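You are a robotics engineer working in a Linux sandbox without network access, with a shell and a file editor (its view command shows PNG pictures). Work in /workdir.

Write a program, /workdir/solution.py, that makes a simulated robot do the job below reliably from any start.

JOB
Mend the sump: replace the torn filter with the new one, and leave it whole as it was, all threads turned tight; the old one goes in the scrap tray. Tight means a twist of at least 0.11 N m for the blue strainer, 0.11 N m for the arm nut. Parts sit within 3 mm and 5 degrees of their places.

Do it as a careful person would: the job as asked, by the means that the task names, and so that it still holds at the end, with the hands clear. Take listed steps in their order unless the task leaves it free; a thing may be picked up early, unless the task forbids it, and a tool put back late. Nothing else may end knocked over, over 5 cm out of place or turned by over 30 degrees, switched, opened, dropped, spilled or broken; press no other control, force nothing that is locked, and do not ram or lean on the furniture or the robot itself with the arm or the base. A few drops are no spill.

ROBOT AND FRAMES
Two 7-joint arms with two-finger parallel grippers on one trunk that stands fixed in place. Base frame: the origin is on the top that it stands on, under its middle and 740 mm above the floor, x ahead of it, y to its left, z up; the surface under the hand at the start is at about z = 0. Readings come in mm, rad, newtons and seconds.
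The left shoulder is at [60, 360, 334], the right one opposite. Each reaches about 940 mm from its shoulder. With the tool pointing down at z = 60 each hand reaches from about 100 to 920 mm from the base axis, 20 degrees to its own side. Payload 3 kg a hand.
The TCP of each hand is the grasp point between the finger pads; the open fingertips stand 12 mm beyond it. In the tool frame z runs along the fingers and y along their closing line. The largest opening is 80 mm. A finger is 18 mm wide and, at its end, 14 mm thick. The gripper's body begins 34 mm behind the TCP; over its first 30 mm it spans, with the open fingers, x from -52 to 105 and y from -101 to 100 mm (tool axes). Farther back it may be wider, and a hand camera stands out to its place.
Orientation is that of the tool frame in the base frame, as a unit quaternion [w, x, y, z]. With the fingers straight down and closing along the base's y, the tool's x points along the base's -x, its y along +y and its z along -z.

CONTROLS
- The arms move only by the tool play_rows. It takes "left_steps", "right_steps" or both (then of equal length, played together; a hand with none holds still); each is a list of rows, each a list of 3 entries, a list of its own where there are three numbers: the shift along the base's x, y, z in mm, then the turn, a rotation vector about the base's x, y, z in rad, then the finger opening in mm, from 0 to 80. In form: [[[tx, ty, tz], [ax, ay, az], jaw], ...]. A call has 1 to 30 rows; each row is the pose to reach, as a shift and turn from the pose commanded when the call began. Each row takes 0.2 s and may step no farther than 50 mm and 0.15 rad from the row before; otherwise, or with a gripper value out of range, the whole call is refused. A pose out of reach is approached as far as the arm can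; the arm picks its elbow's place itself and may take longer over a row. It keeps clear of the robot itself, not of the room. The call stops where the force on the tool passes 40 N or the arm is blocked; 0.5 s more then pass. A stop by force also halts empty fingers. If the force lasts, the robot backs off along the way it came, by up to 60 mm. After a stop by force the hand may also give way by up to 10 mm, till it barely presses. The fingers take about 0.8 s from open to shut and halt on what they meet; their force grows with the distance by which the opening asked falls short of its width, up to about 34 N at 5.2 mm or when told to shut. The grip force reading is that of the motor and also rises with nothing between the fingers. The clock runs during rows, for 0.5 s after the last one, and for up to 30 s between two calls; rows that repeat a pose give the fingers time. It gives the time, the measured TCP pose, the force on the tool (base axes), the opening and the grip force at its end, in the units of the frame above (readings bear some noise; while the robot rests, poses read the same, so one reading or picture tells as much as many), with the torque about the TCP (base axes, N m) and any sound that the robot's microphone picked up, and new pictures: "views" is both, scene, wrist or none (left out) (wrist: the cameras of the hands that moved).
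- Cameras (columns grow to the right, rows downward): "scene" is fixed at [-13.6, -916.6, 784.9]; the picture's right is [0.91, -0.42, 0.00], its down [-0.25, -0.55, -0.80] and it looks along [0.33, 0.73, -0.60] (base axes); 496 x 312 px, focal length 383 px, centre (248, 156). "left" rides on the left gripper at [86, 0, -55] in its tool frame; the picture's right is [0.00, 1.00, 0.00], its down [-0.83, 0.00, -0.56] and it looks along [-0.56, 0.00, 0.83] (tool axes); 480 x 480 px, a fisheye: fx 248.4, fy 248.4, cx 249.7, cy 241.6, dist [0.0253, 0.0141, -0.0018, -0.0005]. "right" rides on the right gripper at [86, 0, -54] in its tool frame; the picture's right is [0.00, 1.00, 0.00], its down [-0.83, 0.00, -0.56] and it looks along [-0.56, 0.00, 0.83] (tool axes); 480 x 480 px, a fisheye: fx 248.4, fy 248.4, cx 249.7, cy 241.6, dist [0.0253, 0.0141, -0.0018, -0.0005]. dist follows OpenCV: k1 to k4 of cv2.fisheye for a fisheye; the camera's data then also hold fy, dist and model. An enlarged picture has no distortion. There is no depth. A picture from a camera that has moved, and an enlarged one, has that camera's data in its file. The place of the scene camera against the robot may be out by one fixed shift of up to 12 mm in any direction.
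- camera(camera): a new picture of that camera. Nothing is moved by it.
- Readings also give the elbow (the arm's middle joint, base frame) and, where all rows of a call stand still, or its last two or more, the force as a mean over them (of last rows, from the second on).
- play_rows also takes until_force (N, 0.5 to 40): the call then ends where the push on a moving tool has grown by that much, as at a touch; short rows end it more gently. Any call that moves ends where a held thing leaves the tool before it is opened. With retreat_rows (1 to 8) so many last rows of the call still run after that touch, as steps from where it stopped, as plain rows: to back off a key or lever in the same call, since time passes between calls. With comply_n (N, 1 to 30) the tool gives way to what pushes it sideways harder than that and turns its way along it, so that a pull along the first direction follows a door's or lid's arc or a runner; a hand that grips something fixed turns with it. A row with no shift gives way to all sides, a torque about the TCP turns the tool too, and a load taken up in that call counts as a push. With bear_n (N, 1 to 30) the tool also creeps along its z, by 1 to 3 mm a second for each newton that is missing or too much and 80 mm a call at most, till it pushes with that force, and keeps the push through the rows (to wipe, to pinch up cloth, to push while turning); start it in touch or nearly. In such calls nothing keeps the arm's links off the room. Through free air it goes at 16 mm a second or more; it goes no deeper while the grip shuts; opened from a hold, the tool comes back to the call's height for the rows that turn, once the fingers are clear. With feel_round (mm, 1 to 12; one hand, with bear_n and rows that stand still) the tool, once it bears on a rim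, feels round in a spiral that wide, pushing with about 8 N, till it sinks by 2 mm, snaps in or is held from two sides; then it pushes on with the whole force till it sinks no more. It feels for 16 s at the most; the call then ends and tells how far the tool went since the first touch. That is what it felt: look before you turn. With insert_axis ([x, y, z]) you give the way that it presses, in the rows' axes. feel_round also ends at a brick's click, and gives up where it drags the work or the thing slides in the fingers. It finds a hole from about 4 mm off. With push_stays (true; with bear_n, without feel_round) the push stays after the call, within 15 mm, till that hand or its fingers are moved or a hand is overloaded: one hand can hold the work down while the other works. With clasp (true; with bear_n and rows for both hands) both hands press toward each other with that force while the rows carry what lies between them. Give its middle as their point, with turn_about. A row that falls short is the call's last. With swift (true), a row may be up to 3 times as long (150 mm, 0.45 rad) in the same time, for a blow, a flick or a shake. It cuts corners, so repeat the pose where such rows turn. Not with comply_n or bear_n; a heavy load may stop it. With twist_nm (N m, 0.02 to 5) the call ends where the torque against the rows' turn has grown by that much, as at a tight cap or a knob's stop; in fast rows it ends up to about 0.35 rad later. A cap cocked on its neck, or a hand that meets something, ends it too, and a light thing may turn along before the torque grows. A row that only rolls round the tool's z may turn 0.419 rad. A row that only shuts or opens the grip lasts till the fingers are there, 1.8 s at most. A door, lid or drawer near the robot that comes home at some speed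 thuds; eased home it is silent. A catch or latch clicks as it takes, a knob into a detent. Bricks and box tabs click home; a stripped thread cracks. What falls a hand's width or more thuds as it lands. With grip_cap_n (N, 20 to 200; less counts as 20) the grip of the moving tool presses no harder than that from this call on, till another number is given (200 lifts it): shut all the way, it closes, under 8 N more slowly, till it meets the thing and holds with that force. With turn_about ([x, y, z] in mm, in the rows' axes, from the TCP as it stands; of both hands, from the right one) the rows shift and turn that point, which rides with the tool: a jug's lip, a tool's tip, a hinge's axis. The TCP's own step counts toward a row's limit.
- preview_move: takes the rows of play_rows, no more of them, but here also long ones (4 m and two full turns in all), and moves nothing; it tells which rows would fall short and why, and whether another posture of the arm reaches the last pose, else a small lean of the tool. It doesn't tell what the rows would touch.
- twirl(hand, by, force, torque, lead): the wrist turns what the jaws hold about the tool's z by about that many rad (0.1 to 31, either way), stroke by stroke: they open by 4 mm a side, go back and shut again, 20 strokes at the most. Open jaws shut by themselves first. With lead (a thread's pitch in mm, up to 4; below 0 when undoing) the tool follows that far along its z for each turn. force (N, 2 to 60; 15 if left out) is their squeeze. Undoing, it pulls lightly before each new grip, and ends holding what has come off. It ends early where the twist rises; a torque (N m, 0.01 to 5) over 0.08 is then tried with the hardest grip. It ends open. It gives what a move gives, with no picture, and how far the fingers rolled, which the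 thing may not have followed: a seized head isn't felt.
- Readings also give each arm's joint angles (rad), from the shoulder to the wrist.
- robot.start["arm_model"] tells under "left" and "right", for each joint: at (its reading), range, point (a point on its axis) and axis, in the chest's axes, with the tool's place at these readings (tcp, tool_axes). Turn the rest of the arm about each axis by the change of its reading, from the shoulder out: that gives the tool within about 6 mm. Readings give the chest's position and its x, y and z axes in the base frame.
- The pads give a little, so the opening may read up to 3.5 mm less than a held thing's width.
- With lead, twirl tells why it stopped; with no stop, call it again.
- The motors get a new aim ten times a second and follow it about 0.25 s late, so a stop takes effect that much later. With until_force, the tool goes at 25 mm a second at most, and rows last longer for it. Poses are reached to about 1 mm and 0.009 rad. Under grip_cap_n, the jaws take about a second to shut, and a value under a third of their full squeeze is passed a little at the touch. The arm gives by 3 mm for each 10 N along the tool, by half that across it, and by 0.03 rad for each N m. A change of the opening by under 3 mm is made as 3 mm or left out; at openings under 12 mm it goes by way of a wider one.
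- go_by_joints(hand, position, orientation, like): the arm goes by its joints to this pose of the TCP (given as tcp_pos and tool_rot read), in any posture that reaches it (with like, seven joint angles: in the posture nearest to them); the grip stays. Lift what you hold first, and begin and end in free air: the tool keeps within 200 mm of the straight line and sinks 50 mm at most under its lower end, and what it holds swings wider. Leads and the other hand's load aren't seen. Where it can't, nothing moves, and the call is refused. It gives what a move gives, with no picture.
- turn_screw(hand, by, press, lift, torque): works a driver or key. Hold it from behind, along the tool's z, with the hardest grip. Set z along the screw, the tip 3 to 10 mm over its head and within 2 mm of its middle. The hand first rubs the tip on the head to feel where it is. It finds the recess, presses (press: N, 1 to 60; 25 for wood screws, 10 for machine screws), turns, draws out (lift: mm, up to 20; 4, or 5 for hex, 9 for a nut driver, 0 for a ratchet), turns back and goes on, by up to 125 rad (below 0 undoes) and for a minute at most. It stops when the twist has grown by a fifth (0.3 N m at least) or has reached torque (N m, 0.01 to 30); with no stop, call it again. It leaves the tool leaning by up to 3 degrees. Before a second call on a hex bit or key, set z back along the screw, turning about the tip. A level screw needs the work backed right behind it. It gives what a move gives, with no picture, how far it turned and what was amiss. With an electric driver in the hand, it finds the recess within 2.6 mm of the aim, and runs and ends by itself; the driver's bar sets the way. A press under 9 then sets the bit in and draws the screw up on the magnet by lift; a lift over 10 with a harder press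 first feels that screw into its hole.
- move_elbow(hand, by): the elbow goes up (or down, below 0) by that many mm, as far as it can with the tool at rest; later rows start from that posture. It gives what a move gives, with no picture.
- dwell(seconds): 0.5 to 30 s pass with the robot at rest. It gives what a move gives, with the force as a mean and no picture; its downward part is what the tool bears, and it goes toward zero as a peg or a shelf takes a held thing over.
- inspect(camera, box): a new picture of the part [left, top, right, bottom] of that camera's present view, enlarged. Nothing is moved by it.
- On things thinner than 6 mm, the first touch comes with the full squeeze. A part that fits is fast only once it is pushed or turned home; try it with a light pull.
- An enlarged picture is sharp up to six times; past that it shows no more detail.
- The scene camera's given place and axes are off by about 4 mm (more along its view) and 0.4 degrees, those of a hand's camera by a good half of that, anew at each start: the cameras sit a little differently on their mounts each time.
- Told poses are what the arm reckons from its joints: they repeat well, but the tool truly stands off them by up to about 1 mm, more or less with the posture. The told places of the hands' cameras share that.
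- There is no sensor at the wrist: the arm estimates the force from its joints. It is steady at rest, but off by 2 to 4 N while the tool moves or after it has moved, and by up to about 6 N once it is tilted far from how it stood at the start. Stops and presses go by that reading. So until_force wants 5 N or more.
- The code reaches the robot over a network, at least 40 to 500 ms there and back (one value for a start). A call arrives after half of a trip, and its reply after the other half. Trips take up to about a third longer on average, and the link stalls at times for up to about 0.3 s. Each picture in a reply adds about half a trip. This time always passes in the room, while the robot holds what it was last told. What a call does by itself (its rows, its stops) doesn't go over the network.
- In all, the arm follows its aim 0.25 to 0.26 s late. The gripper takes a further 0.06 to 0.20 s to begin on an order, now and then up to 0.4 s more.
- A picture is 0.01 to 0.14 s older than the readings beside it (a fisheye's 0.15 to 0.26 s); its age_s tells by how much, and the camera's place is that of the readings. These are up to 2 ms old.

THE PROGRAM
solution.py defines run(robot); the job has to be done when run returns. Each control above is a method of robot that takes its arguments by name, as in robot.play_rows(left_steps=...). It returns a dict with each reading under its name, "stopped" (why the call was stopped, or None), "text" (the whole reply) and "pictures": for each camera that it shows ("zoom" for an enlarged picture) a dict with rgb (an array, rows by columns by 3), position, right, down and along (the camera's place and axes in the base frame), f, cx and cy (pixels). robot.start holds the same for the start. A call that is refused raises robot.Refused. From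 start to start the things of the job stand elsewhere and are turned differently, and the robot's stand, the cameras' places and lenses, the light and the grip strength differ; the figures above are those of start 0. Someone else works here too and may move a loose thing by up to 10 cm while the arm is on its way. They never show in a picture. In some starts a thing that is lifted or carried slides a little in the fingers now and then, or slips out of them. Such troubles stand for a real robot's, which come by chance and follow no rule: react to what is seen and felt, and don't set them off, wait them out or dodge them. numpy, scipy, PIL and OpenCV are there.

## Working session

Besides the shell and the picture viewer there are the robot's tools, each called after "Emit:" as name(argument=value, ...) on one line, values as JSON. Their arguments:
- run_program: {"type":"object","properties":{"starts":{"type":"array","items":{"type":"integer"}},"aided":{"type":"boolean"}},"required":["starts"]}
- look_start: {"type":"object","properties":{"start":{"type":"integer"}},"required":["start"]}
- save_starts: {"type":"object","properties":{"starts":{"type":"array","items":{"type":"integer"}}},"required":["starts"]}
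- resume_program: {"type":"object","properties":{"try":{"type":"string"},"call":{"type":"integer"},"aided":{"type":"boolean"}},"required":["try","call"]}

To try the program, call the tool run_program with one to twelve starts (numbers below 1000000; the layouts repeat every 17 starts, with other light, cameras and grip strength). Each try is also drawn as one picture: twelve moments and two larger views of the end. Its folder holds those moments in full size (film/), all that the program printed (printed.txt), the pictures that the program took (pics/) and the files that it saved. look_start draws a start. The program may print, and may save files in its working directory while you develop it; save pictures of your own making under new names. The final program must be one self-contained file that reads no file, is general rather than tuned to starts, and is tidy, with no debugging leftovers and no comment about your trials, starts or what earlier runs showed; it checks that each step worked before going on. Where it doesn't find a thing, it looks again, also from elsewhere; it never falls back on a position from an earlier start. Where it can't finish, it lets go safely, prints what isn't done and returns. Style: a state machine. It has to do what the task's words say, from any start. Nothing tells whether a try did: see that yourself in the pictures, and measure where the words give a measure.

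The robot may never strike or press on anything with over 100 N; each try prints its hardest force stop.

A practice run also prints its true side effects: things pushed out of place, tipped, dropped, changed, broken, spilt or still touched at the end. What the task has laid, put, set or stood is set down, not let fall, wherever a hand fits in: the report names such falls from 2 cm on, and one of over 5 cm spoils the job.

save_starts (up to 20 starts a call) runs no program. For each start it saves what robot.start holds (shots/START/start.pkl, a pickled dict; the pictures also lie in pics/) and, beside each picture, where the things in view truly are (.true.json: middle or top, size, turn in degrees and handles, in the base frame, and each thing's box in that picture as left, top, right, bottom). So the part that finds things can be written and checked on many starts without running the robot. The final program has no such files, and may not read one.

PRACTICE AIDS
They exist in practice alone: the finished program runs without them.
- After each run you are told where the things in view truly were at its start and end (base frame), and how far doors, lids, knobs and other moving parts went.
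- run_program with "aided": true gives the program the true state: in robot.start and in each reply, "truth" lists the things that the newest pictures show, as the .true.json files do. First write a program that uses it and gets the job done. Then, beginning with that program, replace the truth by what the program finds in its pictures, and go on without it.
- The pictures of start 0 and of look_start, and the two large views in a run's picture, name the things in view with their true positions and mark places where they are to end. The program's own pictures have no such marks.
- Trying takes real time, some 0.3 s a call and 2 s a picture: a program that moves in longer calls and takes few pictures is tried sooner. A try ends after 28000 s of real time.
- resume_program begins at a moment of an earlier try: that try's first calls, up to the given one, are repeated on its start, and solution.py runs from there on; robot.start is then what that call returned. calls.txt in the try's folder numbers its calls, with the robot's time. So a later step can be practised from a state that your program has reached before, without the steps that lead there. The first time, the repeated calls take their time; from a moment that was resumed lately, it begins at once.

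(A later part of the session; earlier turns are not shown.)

```bash
cd /workdir && wc -l src/* && cat build.sh lg.sh && cat src/a_geom.py src/b_parts.py
```

```text
  198 src/a_geom.py
  120 src/b_parts.py
  242 src/c_vision.py
  189 src/d_arm.py
  167 src/e_bench.py
  328 src/f_hands.py
   90 src/g_job.py
   89 src/z_dev.py
 1423 total
#!/bin/bash
# usage: build.sh final | build.sh [resume-state.pkl] [hook.py]
cd /workdir
if [ "$1" = final ]; then cat src/[a-g]_*.py > solution.py
else (cat src/[a-g]_*.py; echo; echo "RESUME = '${1:+/workdir/$1}'"; echo "HOOK = '${2:+/workdir/$2}'"; cat src/z_dev.py) > solution.py; fi
python3 -m py_compile solution.py && wc -l solution.py
#!/bin/bash
# lg.sh run from to [width]
awk -v a=$2 -v b=$3 '{n=substr($0,2,index($0,"]")-2); split(n,p," "); if ($0 ~ /^\[/) cur=p[1]+0; if (cur>=a && cur<=b) print}' /workdir/runs/$1*/log.txt | sed -e "s/the commanded pose now lies on the row's line, as far along as the tool got//; s/the force on the tool changed by as much as was asked/FORCE/; s/stopped in row/row/; s/ (left hand)//; s/ (right hand)//; s/'until_force'/uf/; s/, /,/g; s/   */ /g" | cut -c1-${4:-190}
"""Mend the dishwasher sump: swap the torn filter for the new one and close the sump up again.

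Lengths are in mm and poses are 4 x 4 matrices in the base frame. Things are found with the hand
cameras, by fitting models of the parts to the pictures.
"""
import math
from dataclasses import dataclass
from enum import Enum

import cv2
import numpy as np
from scipy import ndimage
from scipy.spatial.transform import Rotation

# ---------------------------------------------------------------------------------------------
# Poses
# ---------------------------------------------------------------------------------------------

TOOL_DOWN = np.diag([-1.0, 1.0, -1.0, 1.0])


def pose(shift=(0, 0, 0), turn=(0, 0, 0)):
    """The pose with this shift and this rotation vector."""
    matrix = np.eye(4)
    matrix[:3, :3] = Rotation.from_rotvec(turn).as_matrix()
    matrix[:3, 3] = shift
    return matrix


def flat(x, y, z=0.0, yaw=0.0):
    """An upright pose; yaw is in degrees."""
    return pose((x, y, z), (0, 0, math.radians(yaw)))


def tool_pose(point, yaw, tilt=0.0):
    """The tool pointing down, leaning by tilt about its closing line (camera low if above 0)."""
    return flat(*point, yaw) @ pose(turn=(0, -math.radians(tilt), 0)) @ TOOL_DOWN


def inverse(matrix):
    return np.linalg.inv(matrix)


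def apply(matrix, points):
    return np.asarray(points, float) @ matrix[:3, :3].T + matrix[:3, 3]


def lifted(matrix, height):
    return pose((0, 0, height)) @ matrix


def turn_of(matrix):
    return Rotation.from_matrix(matrix[:3, :3]).as_rotvec()


def yaw_of(matrix):
    """The heading in degrees, read from the y axis, which a lean of the tool leaves level."""
    return math.degrees(math.atan2(-matrix[0, 1], matrix[1, 1]))


def lean_of(matrix):
    """The angle in degrees between the pose's z axis and straight up."""
    return math.degrees(math.acos(np.clip(matrix[2, 2], -1, 1)))


def gap(first, second):
    """The level distance between two poses."""
    return float(np.linalg.norm(first[:2, 3] - second[:2, 3]))


def wrapped(degrees):
    return (degrees + 180.0) % 360.0 - 180.0


# ---------------------------------------------------------------------------------------------
# Shapes
# ---------------------------------------------------------------------------------------------

class Solid:
    """A convex outline (counter-clockwise) drawn up from z0 to z1."""

    def __init__(self, outline, z0, z1, smooth=False):
        self.outline = np.array(outline, float)
        self.z0, self.z1, self.smooth = z0, z1, smooth
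        sides = np.roll(self.outline, -1, 0) - self.outline
        outward = np.c_[sides[:, 1], -sides[:, 0]] / np.linalg.norm(sides, axis=1)[:, None]
        self.normals = np.r_[np.c_[outward, np.zeros(len(outward))], [[0, 0, 1], [0, 0, -1]]]
        self.offsets = np.r_[(outward * self.outline).sum(1), z1, -z0]
        self.corners = np.r_[self.ring(z0), self.ring(z1)]
        ends = np.r_[np.roll(self.ring(z0), -1, 0), np.roll(self.ring(z1), -1, 0)]
        self.skin = self.corners if smooth else np.r_[self.corners, (self.corners + ends) / 2]

    def ring(self, z):
        return np.c_[self.outline, np.full(len(self.outline), z)]

    def hides(self, points, eye):
        """Which points are hidden from the eye by this solid."""
        outside = points @ self.normals.T - (self.offsets - 0.3)
        rate = (eye - points) @ self.normals.T
        with np.errstate(divide="ignore", invalid="ignore"):
            crossing = -outside / rate
        enter = np.where(rate < 0, crossing, 0).max(1)
        leave = np.where(rate >= 0, crossing, 1).min(1)
        return np.maximum(enter, 0) < np.minimum(leave, 1)

    def uprights(self, eye):
        """The upright edges that show: every corner, or the two sides of a round solid."""
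        if not self.smooth:
            return self.outline
        centre = self.outline.mean(0)
        radius = np.linalg.norm(self.outline[0] - centre)
        away = eye[:2] - centre
        if np.linalg.norm(away) < 1.05 * radius:
            return np.zeros((0, 2))
        spread = math.acos(radius / np.linalg.norm(away))
        angles = math.atan2(away[1], away[0]) + np.array([-spread, spread])
        return centre + radius * np.c_[np.cos(angles), np.sin(angles)]


def circle(radius, x=0.0, y=0.0):
    angles = np.arange(36) * math.tau / 36
    return np.c_[x + radius * np.cos(angles), y + radius * np.sin(angles)]


def rectangle(x0, x1, y0, y1):
    return np.array([[x0, y0], [x1, y0], [x1, y1], [x0, y1]], float)


def rounded_rectangle(half_x, half_y, radius):
    angles = np.radians([quarter + part for quarter in (0, 90, 180, 270) for part in (1, 45, 89)])
    outward = np.c_[np.cos(angles), np.sin(angles)]
    return np.sign(outward) * [half_x - radius, half_y - radius] + radius * outward


def cylinder(radius, z0, z1, x=0.0, y=0.0):
    return Solid(circle(radius, x, y), z0, z1, smooth=True)


def block(x0, x1, y0, y1, z0, z1):
    return Solid(rectangle(x0, x1, y0, y1), z0, z1)


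def along_line(starts, ends, spacing=3.0):
    """Points and directions spread over straight pieces."""
    points, directions = [np.zeros((0, 3))], [np.zeros((0, 3))]
    for start, end in zip(starts, ends):
        length = np.linalg.norm(end - start)
        count = max(1, int(length / spacing))
        points.append(start + ((np.arange(count) + 0.5) / count)[:, None] * (end - start))
        directions.append(np.tile((end - start) / length, (count, 1)))
    return np.concatenate(points), np.concatenate(directions)


class Shape:
    """Solids that hide what is behind them, and the loops of edges that show in a picture."""

    def __init__(self, solids, loops):
        self.solids, self.loops = solids, loops
        rings = [np.c_[outline, np.full(len(outline), z)] for outline, z in loops]
        self.points, self.directions = along_line(
            np.concatenate(rings), np.concatenate([np.roll(ring, -1, 0) for ring in rings]))
        self.corners = np.concatenate([solid.corners for solid in solids])

    def edges(self, eye):
        """Points and directions of the edges, with the upright ones as the eye sees them."""
        feet, heads = [], []
        for solid in self.solids:
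            for x, y in solid.uprights(eye):
                if solid.z1 - solid.z0 > 6:
                    feet.append(np.array([x, y, solid.z0 + 1]))
                    heads.append(np.array([x, y, solid.z1 - 2]))
        points, directions = along_line(feet, heads, 2.0)
        return np.r_[self.points, points], np.r_[self.directions, directions]

    def hides(self, points, eye):
        return np.any([solid.hides(points, eye) for solid in self.solids], axis=0)


def joined(placed):
    """One shape from (shape, pose) pairs; the poses are plain shifts."""
    solids, loops = [], []
    for shape, where in placed:
        shift, rise = where[:2, 3], where[2, 3]
        solids += [Solid(s.outline + shift, s.z0 + rise, s.z1 + rise, s.smooth) for s in shape.solids]
        loops += [(outline + shift, z + rise) for outline, z in shape.loops]
    return Shape(solids, loops)


def cloud(solids, spacing=12.0):
    """Points all through the solids' bounding boxes that lie in the solids, for clearance tests."""
    clouds = []
    for solid in solids:
        spans = zip(solid.corners.min(0), solid.corners.max(0))
        axes = [np.linspace(low, high, 2 + int((high - low) / spacing)) for low, high in spans]
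        points = np.stack(np.meshgrid(*axes), -1).reshape(-1, 3)
        clouds += [points[(points @ solid.normals.T - solid.offsets).max(1) < 0.5], solid.corners[::3]]
    return np.concatenate(clouds)

# ---------------------------------------------------------------------------------------------
# The things of the job. Each has its origin under its middle; the sump's long axis is its y.
# ---------------------------------------------------------------------------------------------

SPINDLE_Y, WELL_Y = -45.0, 40.0


def frame(half_x, half_y, wall, z0, z1):
    """Four walls round a hollow."""
    x, y = half_x - wall, half_y - wall
    return [block(-half_x, -x, -half_y, half_y, z0, z1), block(x, half_x, -half_y, half_y, z0, z1),
            block(-x, x, -half_y, -y, z0, z1), block(-x, x, y, half_y, z0, z1)]


def sump_shape():
    board, box = rectangle(-85.2, 85.2, -130.2, 130.2), rectangle(-66, 66, -100, 100)
    solids = [Solid(board, 0, 11.2), Solid(box, 11.2, 50), *frame(66, 100, 11, 50, 70),
              *frame(66, 100, 3, 70, 76.5), cylinder(12, 50, 112, y=SPINDLE_Y),
              cylinder(7, 112, 135, y=SPINDLE_Y), cylinder(5, 135, 148, y=SPINDLE_Y)]
    return Shape(solids, [(board, 11.2), (box, 11.2), (box, 76.5), (circle(25, y=WELL_Y), 50)])


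def nut_shape():
    return Shape([cylinder(15.6, 0, 15.3), cylinder(11.9, 15.3, 20.7)],
                 [(circle(15.6), 0), (circle(15.6), 15.3), (circle(11.9), 20.7)])


def spray_arm_shape():
    blade = np.array([[13.6, 15], [19, 60], [8.2, 150], [-8.2, 150], [-19, 60], [-13.6, 15]])
    return Shape([cylinder(20.8, 0, 21.5), Solid(blade, 5, 15.5), Solid(-blade, 5, 15.5)],
                 [(circle(20.8), 21.5), (circle(8.5), 21.5), (blade, 15.5), (-blade, 15.5)])


def strainer_shape():
    return Shape([cylinder(14.2, 0, 25.5), cylinder(25, 25.5, 29), cylinder(16.3, 29, 49.5)],
                 [(circle(14.2), 0), (circle(25), 25.5), (circle(25), 29), (circle(16.3), 29),
                  (circle(16.3), 49.5)])


def screen_shape():
    plate, fin = rectangle(-61, 61, -95.3, 95.3), rectangle(-24.6, 24.6, -12.8, -2.2)
    return Shape([Solid(plate, 0, 2), Solid(fin, 2, 20)],
                 [(plate, 2), (fin, 2), (fin, 20), (circle(18.1, y=WELL_Y), 2),
                  (circle(15.5, y=SPINDLE_Y), 2)])


def filter_shape():
    return Shape([cylinder(24, 0, 56.8)], [(circle(24), 0), (circle(24), 56.8), (circle(19.9), 56.8)])


def tray_shape():
    return Shape([block(-60, 60, -50, 50, 0, 4), *frame(63, 53, 4, 4, 27.5)],
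                 [(rounded_rectangle(64.6, 54.8, 10), 28)])


def finger_solids(opening):
    """The two fingers in the tool's frame, tips first."""
    solids = []
    for side in (1, -1):
        for half_width, near, far, z0, z1 in ((10, -0.5, 15, -4, 13), (10.5, -0.5, 20, -12, -4),
                                              (11.5, 5, 26, -20, -12), (12, 10, 29, -34, -20)):
            ys = sorted((side * (opening / 2 + near), side * (opening / 2 + far)))
            solids.append(block(-half_width, half_width, *ys, z0, z1))
    return solids


@dataclass(eq=False)
class Thing:
    name: str
    shape: Shape
    colour: str
    round: bool = False
    seat: np.ndarray = None       # its pose in the sump
    entry: float = 0.0            # how high above its seat it first meets a close fit
    hold: tuple = None            # the point at which the fingers take it
    width: float = 0.0            # its width there
    grip_yaws: tuple = ()         # the tool's yaws that fit in the sump; none if all do
    tilts: tuple = (0,)           # how the tool may lean while it holds the thing
    pitch: float = 0.0            # of its thread
    thread: float = 0.0           # how far it sinks from the thread's start to its seat
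    pose: np.ndarray = None       # where it was last seen or put; None if held or not known
    seated: bool = False          # in its seat, or on its thread
    undone: float = 0.0           # how far up its thread it then is

    def __post_init__(self):
        corners = self.shape.corners
        self.height = corners[:, 2].max()
        self.radius = np.linalg.norm(corners[:, :2], axis=1).max()
        self.middle = np.array([0, 0, self.height / 2])
        self.cloud = cloud(self.shape.solids)
        self.yaw_step = 8 if self.radius > 100 else 15

    def in_sump(self):
        return lifted(self.seat, self.undone)

    def grips(self):
        """The thing's poses in the tool, for each way of holding it."""
        return [inverse(tool_pose(self.hold, yaw, tilt)) for tilt in self.tilts
                for yaw in ((0,) if self.round else self.grip_yaws)]


def make_things():
    """The things of the job by name."""
    filter_data = dict(round=True, seat=flat(0, WELL_Y, 12), entry=38, hold=(0, 0, 52), width=48,
                       grip_yaws=(-90,), tilts=(0, -20, -35, 20))
    things = [
        Thing("arm nut", nut_shape(), "grey", round=True, seat=flat(0, SPINDLE_Y, 135), entry=13,
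              hold=(0, 0, 14.5), width=31, pitch=2, thread=12, seated=True),
        Thing("spray arm", spray_arm_shape(), "grey", seat=flat(0, SPINDLE_Y, 112), entry=23,
              hold=(0, 0, 15), width=40, grip_yaws=(-90, 90), seated=True),
        Thing("blue strainer", strainer_shape(), "blue", round=True, seat=flat(0, WELL_Y, 47),
              entry=25, hold=(0, 0, 45), width=33, grip_yaws=(-135, -45), pitch=4, thread=3.2,
              seated=True),
        Thing("steel screen", screen_shape(), "grey", seat=flat(0, 0, 70), entry=42,
              hold=(0, -3, 17.5), width=50, grip_yaws=(90,), tilts=(0, -12), seated=True),
        Thing("torn filter", filter_shape(), "brown", seated=True, **filter_data),
        Thing("filter", filter_shape(), "grey", **filter_data),
        Thing("scrap tray", tray_shape(), "red"),
        Thing("sump", sump_shape(), "any")]
    return {thing.name: thing for thing in things}
```

```bash
cd /workdir && cat src/c_vision.py
```

```text
# ---------------------------------------------------------------------------------------------
# Seeing
# ---------------------------------------------------------------------------------------------

ON_A_TOP = np.array([50, 50, 1e-3, 1e-5, 1e-5, 1.0])    # how free a pose is: shifts, then turns
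IN_THE_GRIP = np.array([5, 0.7, 5, 0.01, 0.2, 0.02])
SHIFT_IN_THE_GRIP = np.array([5, 0.3, 0.7, 1e-5, 1e-5, 1e-5])
MOUNT_PLAY = np.array([2.5, 2.5, 2.5, 0.006, 0.006, 0.006])


def told_pose(picture):
    """The camera's pose as the robot tells it."""
    columns = np.column_stack([picture[key] for key in ("right", "down", "along", "position")])
    return np.r_[columns, [[0, 0, 0, 1]]]


class View:
    """A picture of a hand camera, with the tool's pose and opening when it was taken."""

    def __init__(self, picture, tool, opening, mount):
        self.picture, self.tool, self.opening = picture, tool, opening
        self.told = told_pose(picture)
        self.remount(mount)
        rgb = picture["rgb"].astype(np.float32)
        self.log = np.log(cv2.GaussianBlur(rgb, (0, 0), 0.7) + 8)
        self.usable = self.free_of_hand(rgb)
        self.colours = self.sort_colours(rgb)

    def remount(self, mount):
        """Take the camera to sit off its told place by mount."""
        self.camera = self.told @ mount
        self.to_camera = inverse(self.camera)
        self.eye = self.camera[:3, 3]

    def pixels(self, local):
        """Where points that are given in the camera's axes show in the fisheye picture."""
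        lens = self.picture
        side = np.hypot(local[..., 0], local[..., 1]) + 1e-9
        angle = np.minimum(np.arctan2(side, local[..., 2]), 1.7)
        scale = angle * np.polyval([*lens["dist"][::-1], 1.0], angle ** 2) / side
        return np.stack([lens["cx"] + lens["f"] * scale * local[..., 0],
                         lens["cy"] + lens["fy"] * scale * local[..., 1]], -1)

    def project(self, points):
        return self.pixels(apply(self.to_camera, points))

    def read(self, image, pixels):
        """The image's values at these pixels; zero outside of it."""
        grid = pixels.astype(np.float32).reshape(-1, pixels.shape[-2], 2)
        values = cv2.remap(image, grid, None, cv2.INTER_LINEAR)
        return values.reshape(pixels.shape[:-1] + image.shape[2:])

    def paint(self, image, solids, where, value=1.0):
        for solid in solids:
            hull = cv2.convexHull(self.project(apply(where, solid.skin)).astype(np.float32))
            cv2.fillConvexPoly(image, np.round(hull * 8).astype(np.int32), value, shift=3)
        return image

    def free_of_hand(self, rgb):
        """One where the picture shows the room: inside the lens's circle, and not the gripper."""
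        rows, columns = np.indices(rgb.shape[:2])
        inside = np.hypot(columns - self.picture["cx"], rows - self.picture["cy"]) < 276
        usable = inside.astype(np.float32)
        usable[:2] = usable[-2:] = usable[:, :2] = usable[:, -2:] = 0
        self.paint(usable, finger_solids(self.opening), self.tool, 0.0)
        brow = self.project(apply(self.tool, [(19, y, -32) for y in range(-120, 121, 10)]))
        below = np.r_[brow, [[2 * rgb.shape[1], 2 * rgb.shape[0]], [-rgb.shape[1], 2 * rgb.shape[0]]]]
        cv2.fillPoly(usable, [np.round(below).astype(np.int32)], 0.0)
        return usable

    def sort_colours(self, rgb):
        """Masks of the colours that matter, with the gripper's white body taken as neutral."""
        log = np.log(cv2.GaussianBlur(rgb, (0, 0), 1.0) + 4)
        white = np.median(log[-30:-4, 190:310].reshape(-1, 3), axis=0)
        red, green, blue = np.moveaxis(log - white, -1, 0)
        warm, yellow = red - green, green - blue
        masks = {"green": (warm < -0.11) & (yellow > -0.06) & (yellow - warm > 0.17),
                 "red": (warm > 0.55) & (yellow < 0.3),
                 "blue": (warm < -0.1) & (yellow < -0.2),
                 "brown": (warm > 0.17) & (yellow > 0.3)}
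        masks["grey"] = ~np.any(list(masks.values()), axis=0)
        masks["any"] = ~masks["green"]
        return {name: mask.astype(np.float32) for name, mask in masks.items()}

    def hidden_by(self, others):
        """The usable part of the picture, without what these (shape, pose) pairs cover."""
        covered = np.zeros_like(self.usable)
        for shape, where in others:
            self.paint(covered, shape.solids, where)
        return self.usable * (1 - cv2.dilate(covered, np.ones((5, 5))))


def shown_edges(view, shape, where, others):
    """The shape's edge points that the view shows, and their normals in the picture."""
    eye = apply(inverse(where), view.eye)
    points, directions = shape.edges(eye)
    world = apply(where, points)
    pixels = view.project(world)
    keep = ~shape.hides(points, eye) & (view.read(view.usable, pixels) > 0.99)
    for other, other_where in others:
        back = inverse(other_where)
        keep &= ~other.hides(apply(back, world), apply(back, view.eye))
    tangents = view.project(apply(where, points + directions)) - pixels
    tangents /= np.linalg.norm(tangents, axis=1)[:, None] + 1e-9
    return points[keep], pixels[keep], np.c_[-tangents[:, 1], tangents[:, 0]][keep]


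def nearest_edges(view, pixels, normals, reach):
    """How far along each normal the picture's likeliest edge lies, and how strong it is."""
    steps = np.arange(-reach - 1, reach + 1.01, 0.5)
    line = pixels[:, None] + steps[:, None] * normals[:, None]
    sideways = (normals[:, ::-1] * [1, -1])[:, None]
    profile = sum(view.read(view.log, line + k * sideways) for k in (-1, 0, 1)) / 3
    slope = profile[:, 2:] - profile[:, :-2]
    shade = slope.mean(-1, keepdims=True)
    strength = np.sqrt(shade[..., 0] ** 2 + 3 * ((slope - shade) ** 2).sum(-1))
    before, middle, after = strength[:, :-2], strength[:, 1:-1], strength[:, 2:]
    peaks = (middle >= before) & (middle > after) & (view.read(view.usable, line)[:, 2:-2] > 0.99)
    best = np.argmax(peaks * np.sqrt(middle) * np.exp(-(steps[2:-2] / reach) ** 2), axis=1)
    before, middle, after, peaks = (a[np.arange(len(best)), best]
                                    for a in (before, middle, after, peaks))
    fine = 0.25 * (after - before) / np.maximum(2 * middle - before - after, 1e-6)
    return steps[2:-2][best] + np.clip(fine, -0.25, 0.25), middle * peaks


def fit_edges(views, shape, start, others=(), freedom=ON_A_TOP, axes=None, mount=None,
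              reaches=(8, 6, 4, 3, 2.5, 2.5)):
    """Move the shape till its edges lie on those in the views; with a mount, fit the camera's too.

    Returns the pose, the share of the shown edges that it explains, and the mount.
    """
    spread = freedom if mount is None else np.r_[freedom, MOUNT_PLAY]
    axes = pose(apply(start, shape.corners.mean(0))) if axes is None else axes
    change, share = np.zeros(len(spread)), 0.0

    def place(values):
        if mount is not None:
            for view in views:
                view.remount(mount @ pose(values[6:9], values[9:]))
        return axes @ pose(values[:3], values[3:6]) @ inverse(axes) @ start

    for reach in reaches:
        where = place(change)
        shown = [shown_edges(view, shape, where, others) for view in views]
        if min(len(points) for points, _, _ in shown) < 12:
            return where, 0.0, mount
        found = [nearest_edges(view, pixels, normals, reach)
                 for view, (_, pixels, normals) in zip(views, shown)]
        offsets, strengths = (np.concatenate(values) for values in zip(*found))

        def moved(values):
            there = place(values)
            return np.concatenate([((view.project(apply(there, points)) - pixels) * normals).sum(1)
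                                   for view, (points, pixels, normals) in zip(views, shown)])

        slopes = np.column_stack([moved(change + step) * 100 for step in np.diag(spread / 100)])
        step, misses = np.zeros(len(spread)), offsets
        for width in (reach, reach / 2, reach / 3, reach / 4):
            weights = np.minimum(strengths / 0.06, 1) ** 2 / (1 + (misses / width) ** 2) ** 2
            step = np.linalg.solve(slopes.T @ (weights[:, None] * slopes) + np.eye(len(spread)),
                                   slopes.T @ (weights * offsets) - change / spread)
            misses = offsets - slopes @ step
        change = change + step * spread
        share = float(np.mean((abs(misses) < 1.0) & (strengths > 0.025)))
    where = place(change)
    return where, share, None if mount is None else mount @ pose(change[6:9], change[9:])


def outline_score(view, thing, where, usable):
    """Near one if the thing's colour fills its outline in the picture and stops there."""
    own = view.paint(np.zeros_like(usable), thing.shape.solids, where)
    left, top, width, height = cv2.boundingRect(own.astype(np.uint8))
    box = np.s_[max(top - 6, 0):top + height + 6, max(left - 6, 0):left + width + 6]
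    own, usable, colour = own[box], usable[box], view.colours[thing.colour][box]
    halo = (cv2.dilate(own, np.ones((11, 11))) - own) * usable
    inside = own * usable
    if inside.sum() < max(30, 0.4 * own.sum()) or halo.sum() < 30:
        return 0.0
    return float((colour * inside).sum() / inside.sum() - (colour * halo).sum() / halo.sum())


def slide_outline(view, thing, where, usable):
    """Shift and turn the thing on its top to the best outline score."""
    score = outline_score(view, thing, where, usable)
    arm = max(thing.radius, 25.0)
    for step in (10, 5, 2.5):
        moves = [flat(step, 0), flat(-step, 0), flat(0, step), flat(0, -step)]
        if not (thing.round and abs(where[2, 2]) > 0.9):
            moves += [flat(0, 0, 0, sign * math.degrees(step / arm)) for sign in (1, -1)]
        for _ in range(12):
            middle = pose(apply(where, thing.middle))
            trials = [middle @ move @ inverse(middle) @ where for move in moves]
            scores = [outline_score(view, thing, trial, usable) for trial in trials]
            if max(scores) <= score + 1e-4:
                break
            score, where = max(scores), trials[int(np.argmax(scores))]
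    return where, score


def likely_places(view, thing, rest, usable, near, span, count=3, cell=4.0):
    """Poses within span of near where a plan of the picture looks like the thing resting so."""
    half = int((thing.radius + 40) / cell)
    axis = np.arange(-int(span / cell) - half, int(span / cell) + half + 1) * cell
    level = apply(rest, thing.middle)[2]
    xs, ys = np.meshgrid(near[0] + axis, near[1] + axis)
    pixels = view.project(np.stack([xs, ys, np.full_like(xs, level)], -1))
    seen = view.read(usable, pixels)
    plan = view.read(view.colours[thing.colour], pixels) * seen + 0.4 * (1 - seen)
    yaws = [0] if thing.round and abs(rest[2, 2]) > 0.9 else range(0, 360, thing.yaw_step)
    responses = []
    for yaw in yaws:
        own = np.zeros((2 * half + 1, 2 * half + 1), np.float32)
        for solid in thing.shape.solids:
            corners = apply(flat(0, 0, 0, yaw) @ rest, solid.corners)[:, :2] / cell + half
            cv2.fillConvexPoly(own, cv2.convexHull(np.round(corners).astype(np.int32)), 1.0)
        halo = cv2.dilate(own, np.ones((13, 13))) - cv2.dilate(own, np.ones((5, 5)))
        responses.append(cv2.matchTemplate(plan, own / own.sum() - halo / halo.sum(), cv2.TM_CCORR))
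    responses = np.array(responses)
    best = responses.max(0)
    peaks = np.argwhere((best == ndimage.maximum_filter(best, 9)) & (best > 0.25))
    peaks = sorted(peaks, key=lambda peak: -best[tuple(peak)])[:count]
    return [flat(xs[r + half, c + half], ys[r + half, c + half], 0,
                 yaws[int(np.argmax(responses[:, r, c]))]) @ rest for r, c in peaks]


def search(view, thing, others, near, span, rests):
    """The thing's pose on the table within span of near, resting in one of these ways, or None."""
    usable = view.hidden_by(others)
    found = []
    for rest in rests:
        for guess in likely_places(view, thing, rest, usable, near, span):
            guess, score = slide_outline(view, thing, guess, usable)
            if score < 0.5:
                continue
            middle = pose(apply(guess, thing.middle))
            for yaw in (0, 180) if not thing.round else (0,):
                start = middle @ flat(0, 0, 0, yaw) @ inverse(middle) @ guess
                where, share, _ = fit_edges([view], thing.shape, start, others, ON_A_TOP)
                found.append((share + outline_score(view, thing, where, usable), share, where))
    quality, share, where = max(found, key=lambda entry: entry[0], default=(0, 0, None))
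    return where if quality > 1.25 and share > 0.45 else None
```

```bash
cd /workdir && cat src/d_arm.py src/e_bench.py
```

```text
# ---------------------------------------------------------------------------------------------
# Moving
# ---------------------------------------------------------------------------------------------

class Trouble(Exception):
    """A step didn't work out; it may be tried again."""


class Dropped(Trouble):
    """What the hand held has left it."""


HAND_BODY = cloud([block(-28, 28, -101, 101, -100, -34), block(-52, -28, -18, 18, -74, -36),
                   block(66, 106, -18, 18, -76, -35), cylinder(50, -250, -100)], 14)


def hand_points(opening):
    """Points of the hand in the tool's frame, for clearance tests."""
    return np.r_[HAND_BODY, cloud(finger_solids(opening), 20)]


class Arm:
    """One arm: its readings, the pose it was last told, and what it holds."""

    def __init__(self, robot, side, rest_bearing):
        self.robot, self.side = robot, side
        self.mirror = 1 if side == "left" else -1
        self.shoulder = np.add(robot.start["arm_model"][side]["point"][0],
                               robot.start["chest position"])
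        self.rest = tool_pose(self.at_bearing(rest_bearing, 420, 450), rest_bearing)
        self.note(robot.start)
        self.aim, self.jaw = self.tool, 80.0
        self.mount = np.eye(4)                  # the camera's true place against the told one
        self.sump = None                        # the sump's pose as this arm measures it
        self.held, self.grip = None, None       # a thing, and its pose in the tool

    def note(self, reply):
        w, x, y, z = reply[f"{self.side}_tool_rot"]
        self.tool = pose(reply[f"{self.side}_tcp_pos"], Rotation.from_quat([x, y, z, w]).as_rotvec())
        self.opening = reply[f"{self.side}_opening"]
        self.joints = reply[f"{self.side}_joint angles"]

    def bearing(self, point):
        """The point's direction from the shoulder in degrees, and its level distance."""
        x, y = point[:2] - self.shoulder[:2]
        return math.degrees(math.atan2(y, x)), math.hypot(x, y)

    def at_bearing(self, degrees, distance, z):
        angle = math.radians(degrees)
        return np.array([self.shoulder[0] + distance * math.cos(angle),
                         self.shoulder[1] + distance * math.sin(angle), z])

    def easy_yaw(self, point):
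        """The tool's yaw there at which the last joint is in the middle of its range."""
        return self.bearing(point)[0] - 45 * self.mirror

    def roll(self, tool):
        return wrapped(yaw_of(tool) - self.easy_yaw(tool[:3, 3]))

    def strain(self, tool):
        """Zero for an easy pose; one where a joint comes to its end or the other arm is met."""
        along = tool[:3, 2]
        flange = tool[:3, 3] - 207 * along - self.shoulder
        outward = flange * [1, 1, 0]
        outward = outward - (outward @ along) * along
        stretch = np.linalg.norm(flange - 88 * outward / np.linalg.norm(outward))
        across = -2 * self.shoulder[:2] * [0, 1]
        passing = np.clip(across @ flange[:2] / (flange[:2] @ flange[:2]), 0, 1) * flange[:2] - across
        roll, lean = abs(self.roll(tool)), 180 - lean_of(tool)
        return max((265 - stretch) / 85, (stretch - 630) / 75, (roll - 95) / 60,
                   (260 - np.linalg.norm(passing)) / 75, 0.0) + roll / 2000 + lean / 500

    def rows_for(self, poses):
        rows, before = [], np.zeros(3)
        for there in poses:
            turn = turn_of(there @ inverse(self.aim))
            if np.linalg.norm(turn - before) > math.pi:
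                turn = turn * (1 - math.tau / np.linalg.norm(turn))
            rows.append([(there[:3, 3] - self.aim[:3, 3]).tolist(), turn.tolist(), float(self.jaw)])
            before = turn
        return rows

    def play(self, poses, **options):
        """Go through these poses, one a row. Returns why the arm stopped early, or None."""
        while poses:
            now, poses = poses[:30], poses[30:]
            reply = self.robot.play_rows(**{f"{self.side}_steps": self.rows_for(now)}, **options)
            self.note(reply)
            stopped = reply["stopped"] or ("out of reach" if "out of reach" in reply["text"] else None)
            self.aim = self.tool if stopped or "bear_n" in options else now[-1]
            if self.held and self.opening < self.held.width - 10:
                raise Dropped(f"the {self.held.name} left the {self.side} hand")
            if stopped:
                return stopped
        return None

    def between(self, start, end, share, round_base):
        """A pose on the way; the wrist turns the way that its last joint allows."""
        first, last = self.bearing(start[:3, 3]), self.bearing(end[:3, 3])
        swing = self.roll(end) - self.roll(start) + last[0] - first[0]
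        point = start[:3, 3] + share * (end[:3, 3] - start[:3, 3])
        if round_base:
            point = self.at_bearing(*np.add(first, share * np.subtract(last, first)), point[2])
        rest = turn_of(flat(0, 0, 0, -swing) @ end @ inverse(start))
        there = flat(0, 0, 0, share * swing) @ pose(turn=share * rest) @ start
        there[:3, 3] = point
        return there

    def path(self, start, end, step=42.0, round_base=False):
        """The rows from start to end, with a gentle beginning and ending."""
        marks = [self.between(start, end, k / 8, round_base) for k in range(9)]
        count = math.ceil(8 * max(max(np.linalg.norm(b[:3, 3] - a[:3, 3]) / step,
                                      np.linalg.norm(turn_of(b @ inverse(a))) / 0.14)
                                  for a, b in zip(marks, marks[1:])))
        lengths = np.r_[0.5, np.ones(count - 1), 0.5] if count > 1 else np.ones(1)
        return [self.between(start, end, share, round_base)
                for share in np.cumsum(lengths) / lengths.sum()]

    def follow(self, poses):
        """Move through free air, and come to rest."""
        stopped = self.play(poses + poses[-1:])
        if stopped:
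            raise Trouble(f"the {self.side} arm stopped on its way: {stopped}")

    def move(self, target, step=42.0):
        self.follow(self.path(self.aim, target, step))

    def settle(self, target):
        """Go to a pose close by, and take out what is left of the level error and the lean."""
        if not np.allclose(self.aim, target, atol=1e-3):
            self.move(target, 20)
        for _ in range(2):
            shift = (target[:3, 3] - self.tool[:3, 3]) * [1, 1, 0]
            turn = turn_of(target @ inverse(self.tool))
            if np.linalg.norm(shift) < 0.65 and np.linalg.norm(turn) < 0.008:
                break
            corrected = pose(turn=0.7 * turn) @ self.aim
            corrected[:3, 3] = self.aim[:3, 3] + 0.6 * shift
            self.follow([corrected])
            self.aim = target

    def feel(self, height, force=7.0, step=4.0):
        """Go up or down to this height slowly, but stop at a touch. Returns whether it touched."""
        start = self.aim
        stopped = self.play(self.path(start, lifted(start, height - start[2, 3]), step),
                            until_force=force)
        if stopped:
            self.aim = lifted(start, self.tool[2, 3] - start[2, 3])
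        return stopped is not None

    def twist(self, degrees, **options):
        """Roll the tool about its own axis, anticlockwise from above. Returns whether it was stopped."""
        start, count = self.aim, math.ceil(abs(degrees) / (9 if options else 22))
        stopped = self.play([start @ flat(0, 0, 0, -degrees * (k + 1) / count) for k in range(count)],
                            **options)
        if stopped:
            self.aim = start @ flat(0, 0, 0, yaw_of(inverse(start) @ self.tool))
        return stopped is not None

    def open(self, opening):
        self.held, self.jaw = None, opening
        self.play([self.aim])

    def shut(self, width):
        """Shut the fingers; returns whether they hold something of this width."""
        self.jaw = 0
        self.play([self.aim] * 2)
        return width - 4 < self.opening < width + 3

    def in_reach(self, poses):
        """Whether the robot itself finds that it can go through these poses."""
        rows = self.rows_for(poses)[::-math.ceil(len(poses) / 30)][::-1]
        return "every row is in reach" in self.robot.preview_move(**{f"{self.side}_steps": rows})["text"]

    def raise_elbow(self):
        """Bring the elbow back up if it has drifted to the side."""
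        if abs(self.joints[2] * math.sin(self.joints[1])) > 0.3:
            self.note(self.robot.move_elbow(hand=self.side, by=150))

    def look(self):
        picture = self.robot.camera(camera=self.side)["pictures"][self.side]
        return View(picture, self.tool, self.opening, self.mount)

    def body(self):
        """Points of the hand, and of what it holds, in the tool's frame."""
        if self.held:
            return np.r_[hand_points(self.opening), apply(self.grip, self.held.cloud)]
        return hand_points(max(self.opening, self.jaw))

# ---------------------------------------------------------------------------------------------
# The bench: what stands where, where there is room, and how to get there
# ---------------------------------------------------------------------------------------------

CELL = 5.0
GRID = np.stack(np.meshgrid(np.arange(-200, 1000, CELL), np.arange(-1100, 1100, CELL),
                            indexing="ij"), -1)
UNKNOWN_HEIGHT = 285.0      # taken for all that is neither bare table nor a thing of the job
LOOSE_HEIGHT = 58.0         # a loose thing may have been moved to anywhere
CLEARANCE = 15.0
CEILING = 520.0
MIDDLE = np.array([400.0, 0.0, 0.0])


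def cells(points):
    index = np.round((points[..., :2] - GRID[0, 0]) / CELL).astype(int)
    return tuple(np.clip(index[..., k], 0, GRID.shape[k] - 1) for k in (0, 1))


def widened(image, margin):
    size = 2 * int(round(margin / CELL)) + 1
    return cv2.dilate(image, cv2.getStructuringElement(cv2.MORPH_ELLIPSE, (size, size)))


def disc(centre, radius):
    return np.linalg.norm(GRID - centre[:2], axis=-1) < radius


def relief(placed):
    """How high these (shape, pose) pairs stand on each cell."""
    heights = np.zeros(GRID.shape[:2], np.float32)
    for shape, where in placed:
        for solid in shape.solids:
            corners = apply(where, solid.corners)
            outline = cv2.convexHull(np.c_[cells(corners)[::-1]].astype(np.int32))
            heights = np.maximum(heights, cv2.fillConvexPoly(np.zeros_like(heights), outline,
                                                             corners[:, 2].max()))
    return heights


@dataclass
class Stance:
    """An arm's way of holding a thing at some place, and how awkward it is."""
    arm: Arm
    grip: np.ndarray
    tool: np.ndarray = None
    cost: float = math.inf


class Bench:
    def __init__(self, things, arms):
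        self.things = things
        self.bare = np.zeros(GRID.shape[:2], bool)
        self.columns = np.any([disc(np.zeros(2), 85)] + [disc(arm.shoulder, 90) for arm in arms], axis=0)
        self.barred = []        # (arm, tool pose) that the robot has found out of its reach

    def placed(self, *without):
        """(shape, pose) of all other things whose place is known."""
        return [(thing.shape, thing.pose) for thing in self.things.values()
                if thing.pose is not None and thing not in without]

    def in_sump(self):
        return [thing for thing in self.things.values() if thing.seated or thing.name == "sump"]

    def note_table(self, view):
        """Mark the table that this view shows to be bare."""
        green = cv2.erode(view.colours["green"] * view.usable, np.ones((3, 3)))
        pixels = view.project(np.dstack([GRID, np.zeros(GRID.shape[:2])]))
        self.bare |= (view.read(green, pixels) > 0.99) & disc(view.eye, 2.2 * view.eye[2])

    def heights(self, *without):
        """How high things stand on each cell, with a margin round them."""
        self.bare |= widened(relief(self.placed()), 20) > 0
        unknown = cv2.morphologyEx((~self.bare).astype(np.float32), cv2.MORPH_OPEN, np.ones((5, 5)))
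        return np.maximum(widened(unknown, 10) * UNKNOWN_HEIGHT,
                          widened(relief(self.placed(*without)), 7))

    def headroom(self, points, heights):
        """How far the nearest of these points is above what stands under it."""
        under = cells(points)
        return -math.inf if self.columns[under].any() else (points[:, 2] - heights[under]).min()

    def is_barred(self, arm, tool):
        return any(arm is who and gap(tool, there) < 40
                   and np.linalg.norm(turn_of(tool @ inverse(there))) < 0.3 for who, there in self.barred)

    def stance(self, arm, thing, grip, where, heights, in_sump=False):
        """The arm's easiest tool pose that holds the thing at where with this grip."""
        tools = [where @ inverse(grip)]
        if thing.round and in_sump and thing.grip_yaws:
            tools = [where @ flat(0, 0, 0, yaw) @ inverse(grip) for yaw in thing.grip_yaws[:1]]
            if lean_of(tools[0]) < 170:
                return Stance(arm, grip)
        elif thing.round:
            easy = arm.easy_yaw(where[:3, 3]) - yaw_of(tools[0])
            tools = [where @ flat(0, 0, 0, easy + yaw) @ inverse(grip) for yaw in range(-120, 121, 15)]
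        hand = hand_points(min(thing.width + 20, 80))
        costs = [max(arm.strain(tool), arm.strain(lifted(tool, 100))) for tool in tools]
        for k in np.argsort(costs):
            if (costs[k] < 1.1 and self.headroom(apply(tools[k], hand), heights) > 0
                    and not self.is_barred(arm, tools[k])):
                return Stance(arm, grip, tools[k], costs[k])
        return Stance(arm, grip)

    def spot(self, thing, stances, near, kept_free=()):
        """A free place on the table for the thing, at which all these arms can hold it."""
        heights = self.heights(thing)
        taken = (heights > 0) | (widened(self.columns.astype(np.float32), 40) > 0)
        for centre in kept_free:
            taken |= disc(centre, 45)
        room = ndimage.distance_transform_edt(~taken) * CELL
        points = GRID[::4, ::4][room[::4, ::4] > 30]
        options = []
        for yaw in (0,) if thing.round else range(0, 360, 15):
            footprint = apply(flat(0, 0, 0, yaw), thing.cloud)[:, :2]
            margins = room[cells(points[:, None] + footprint)].min(1)
            costs = np.linalg.norm(points - near[:2], axis=1) / 2500 + np.maximum(55 - margins, 0) / 100
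            options += [(cost, *point, yaw) for cost, point, margin in zip(costs, points, margins)
                        if margin > 20]
        best, best_cost = None, 1.2
        for cost, x, y, yaw in sorted(options):
            if cost >= best_cost:
                break
            if all(180 < s.arm.bearing(np.array([x, y]))[1] < 800 for s in stances):
                where = flat(x, y, 0, yaw)
                cost += sum(self.stance(s.arm, thing, s.grip, where, heights).cost for s in stances)
                if cost < best_cost:
                    best, best_cost = where, cost
        if best is None:
            raise Trouble(f"there is no room for the {thing.name}")
        return best

    def routes(self, arm, target):
        """Ways over all things to target, or to as little above it as is clear; the best first."""
        heights, body = np.maximum(self.heights(), LOOSE_HEIGHT), arm.body()

        def clear_height(tool):
            return tool[2, 3] + CLEARANCE - self.headroom(apply(tool, body), heights)

        def inward(tool):
            way = (MIDDLE - tool[:3, 3]) * [1, 1, 0]
            return pose(way * min(1, 130 / (np.linalg.norm(way) + 1e-6))) @ tool

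        def raised(tool, level):
            return lifted(tool, max(level - tool[2, 3], 0))

        def legs(stops, round_base=False):
            return [tool for a, b in zip(stops, stops[1:]) if not np.allclose(a, b, atol=1e-3)
                    for tool in arm.path(a, b, round_base=round_base)]

        start, routes = arm.aim, []
        end = raised(target, min(clear_height(target), CEILING))
        for stops in ([start, end], [start, inward(end), end], [start, inward(start), end],
                      [start, inward(start), inward(end), end]):
            for round_base in (False, True):
                level = 0.0
                for _ in range(3):
                    way = legs([raised(stop, level) for stop in stops], round_base)
                    lacking = [clear for tool in way if (clear := clear_height(tool)) > tool[2, 3] + 1]
                    if not lacking or max(lacking) > CEILING:
                        break
                    level = max(lacking + [level])
                if not lacking:
                    way = legs([start, raised(start, level)]) + way + legs([raised(end, level), end])
                    routes.append((len(way) + 60 * max(map(arm.strain, way + [end])), way or [end]))
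        return [way for _, way in sorted(routes, key=lambda route: route[0])]
```

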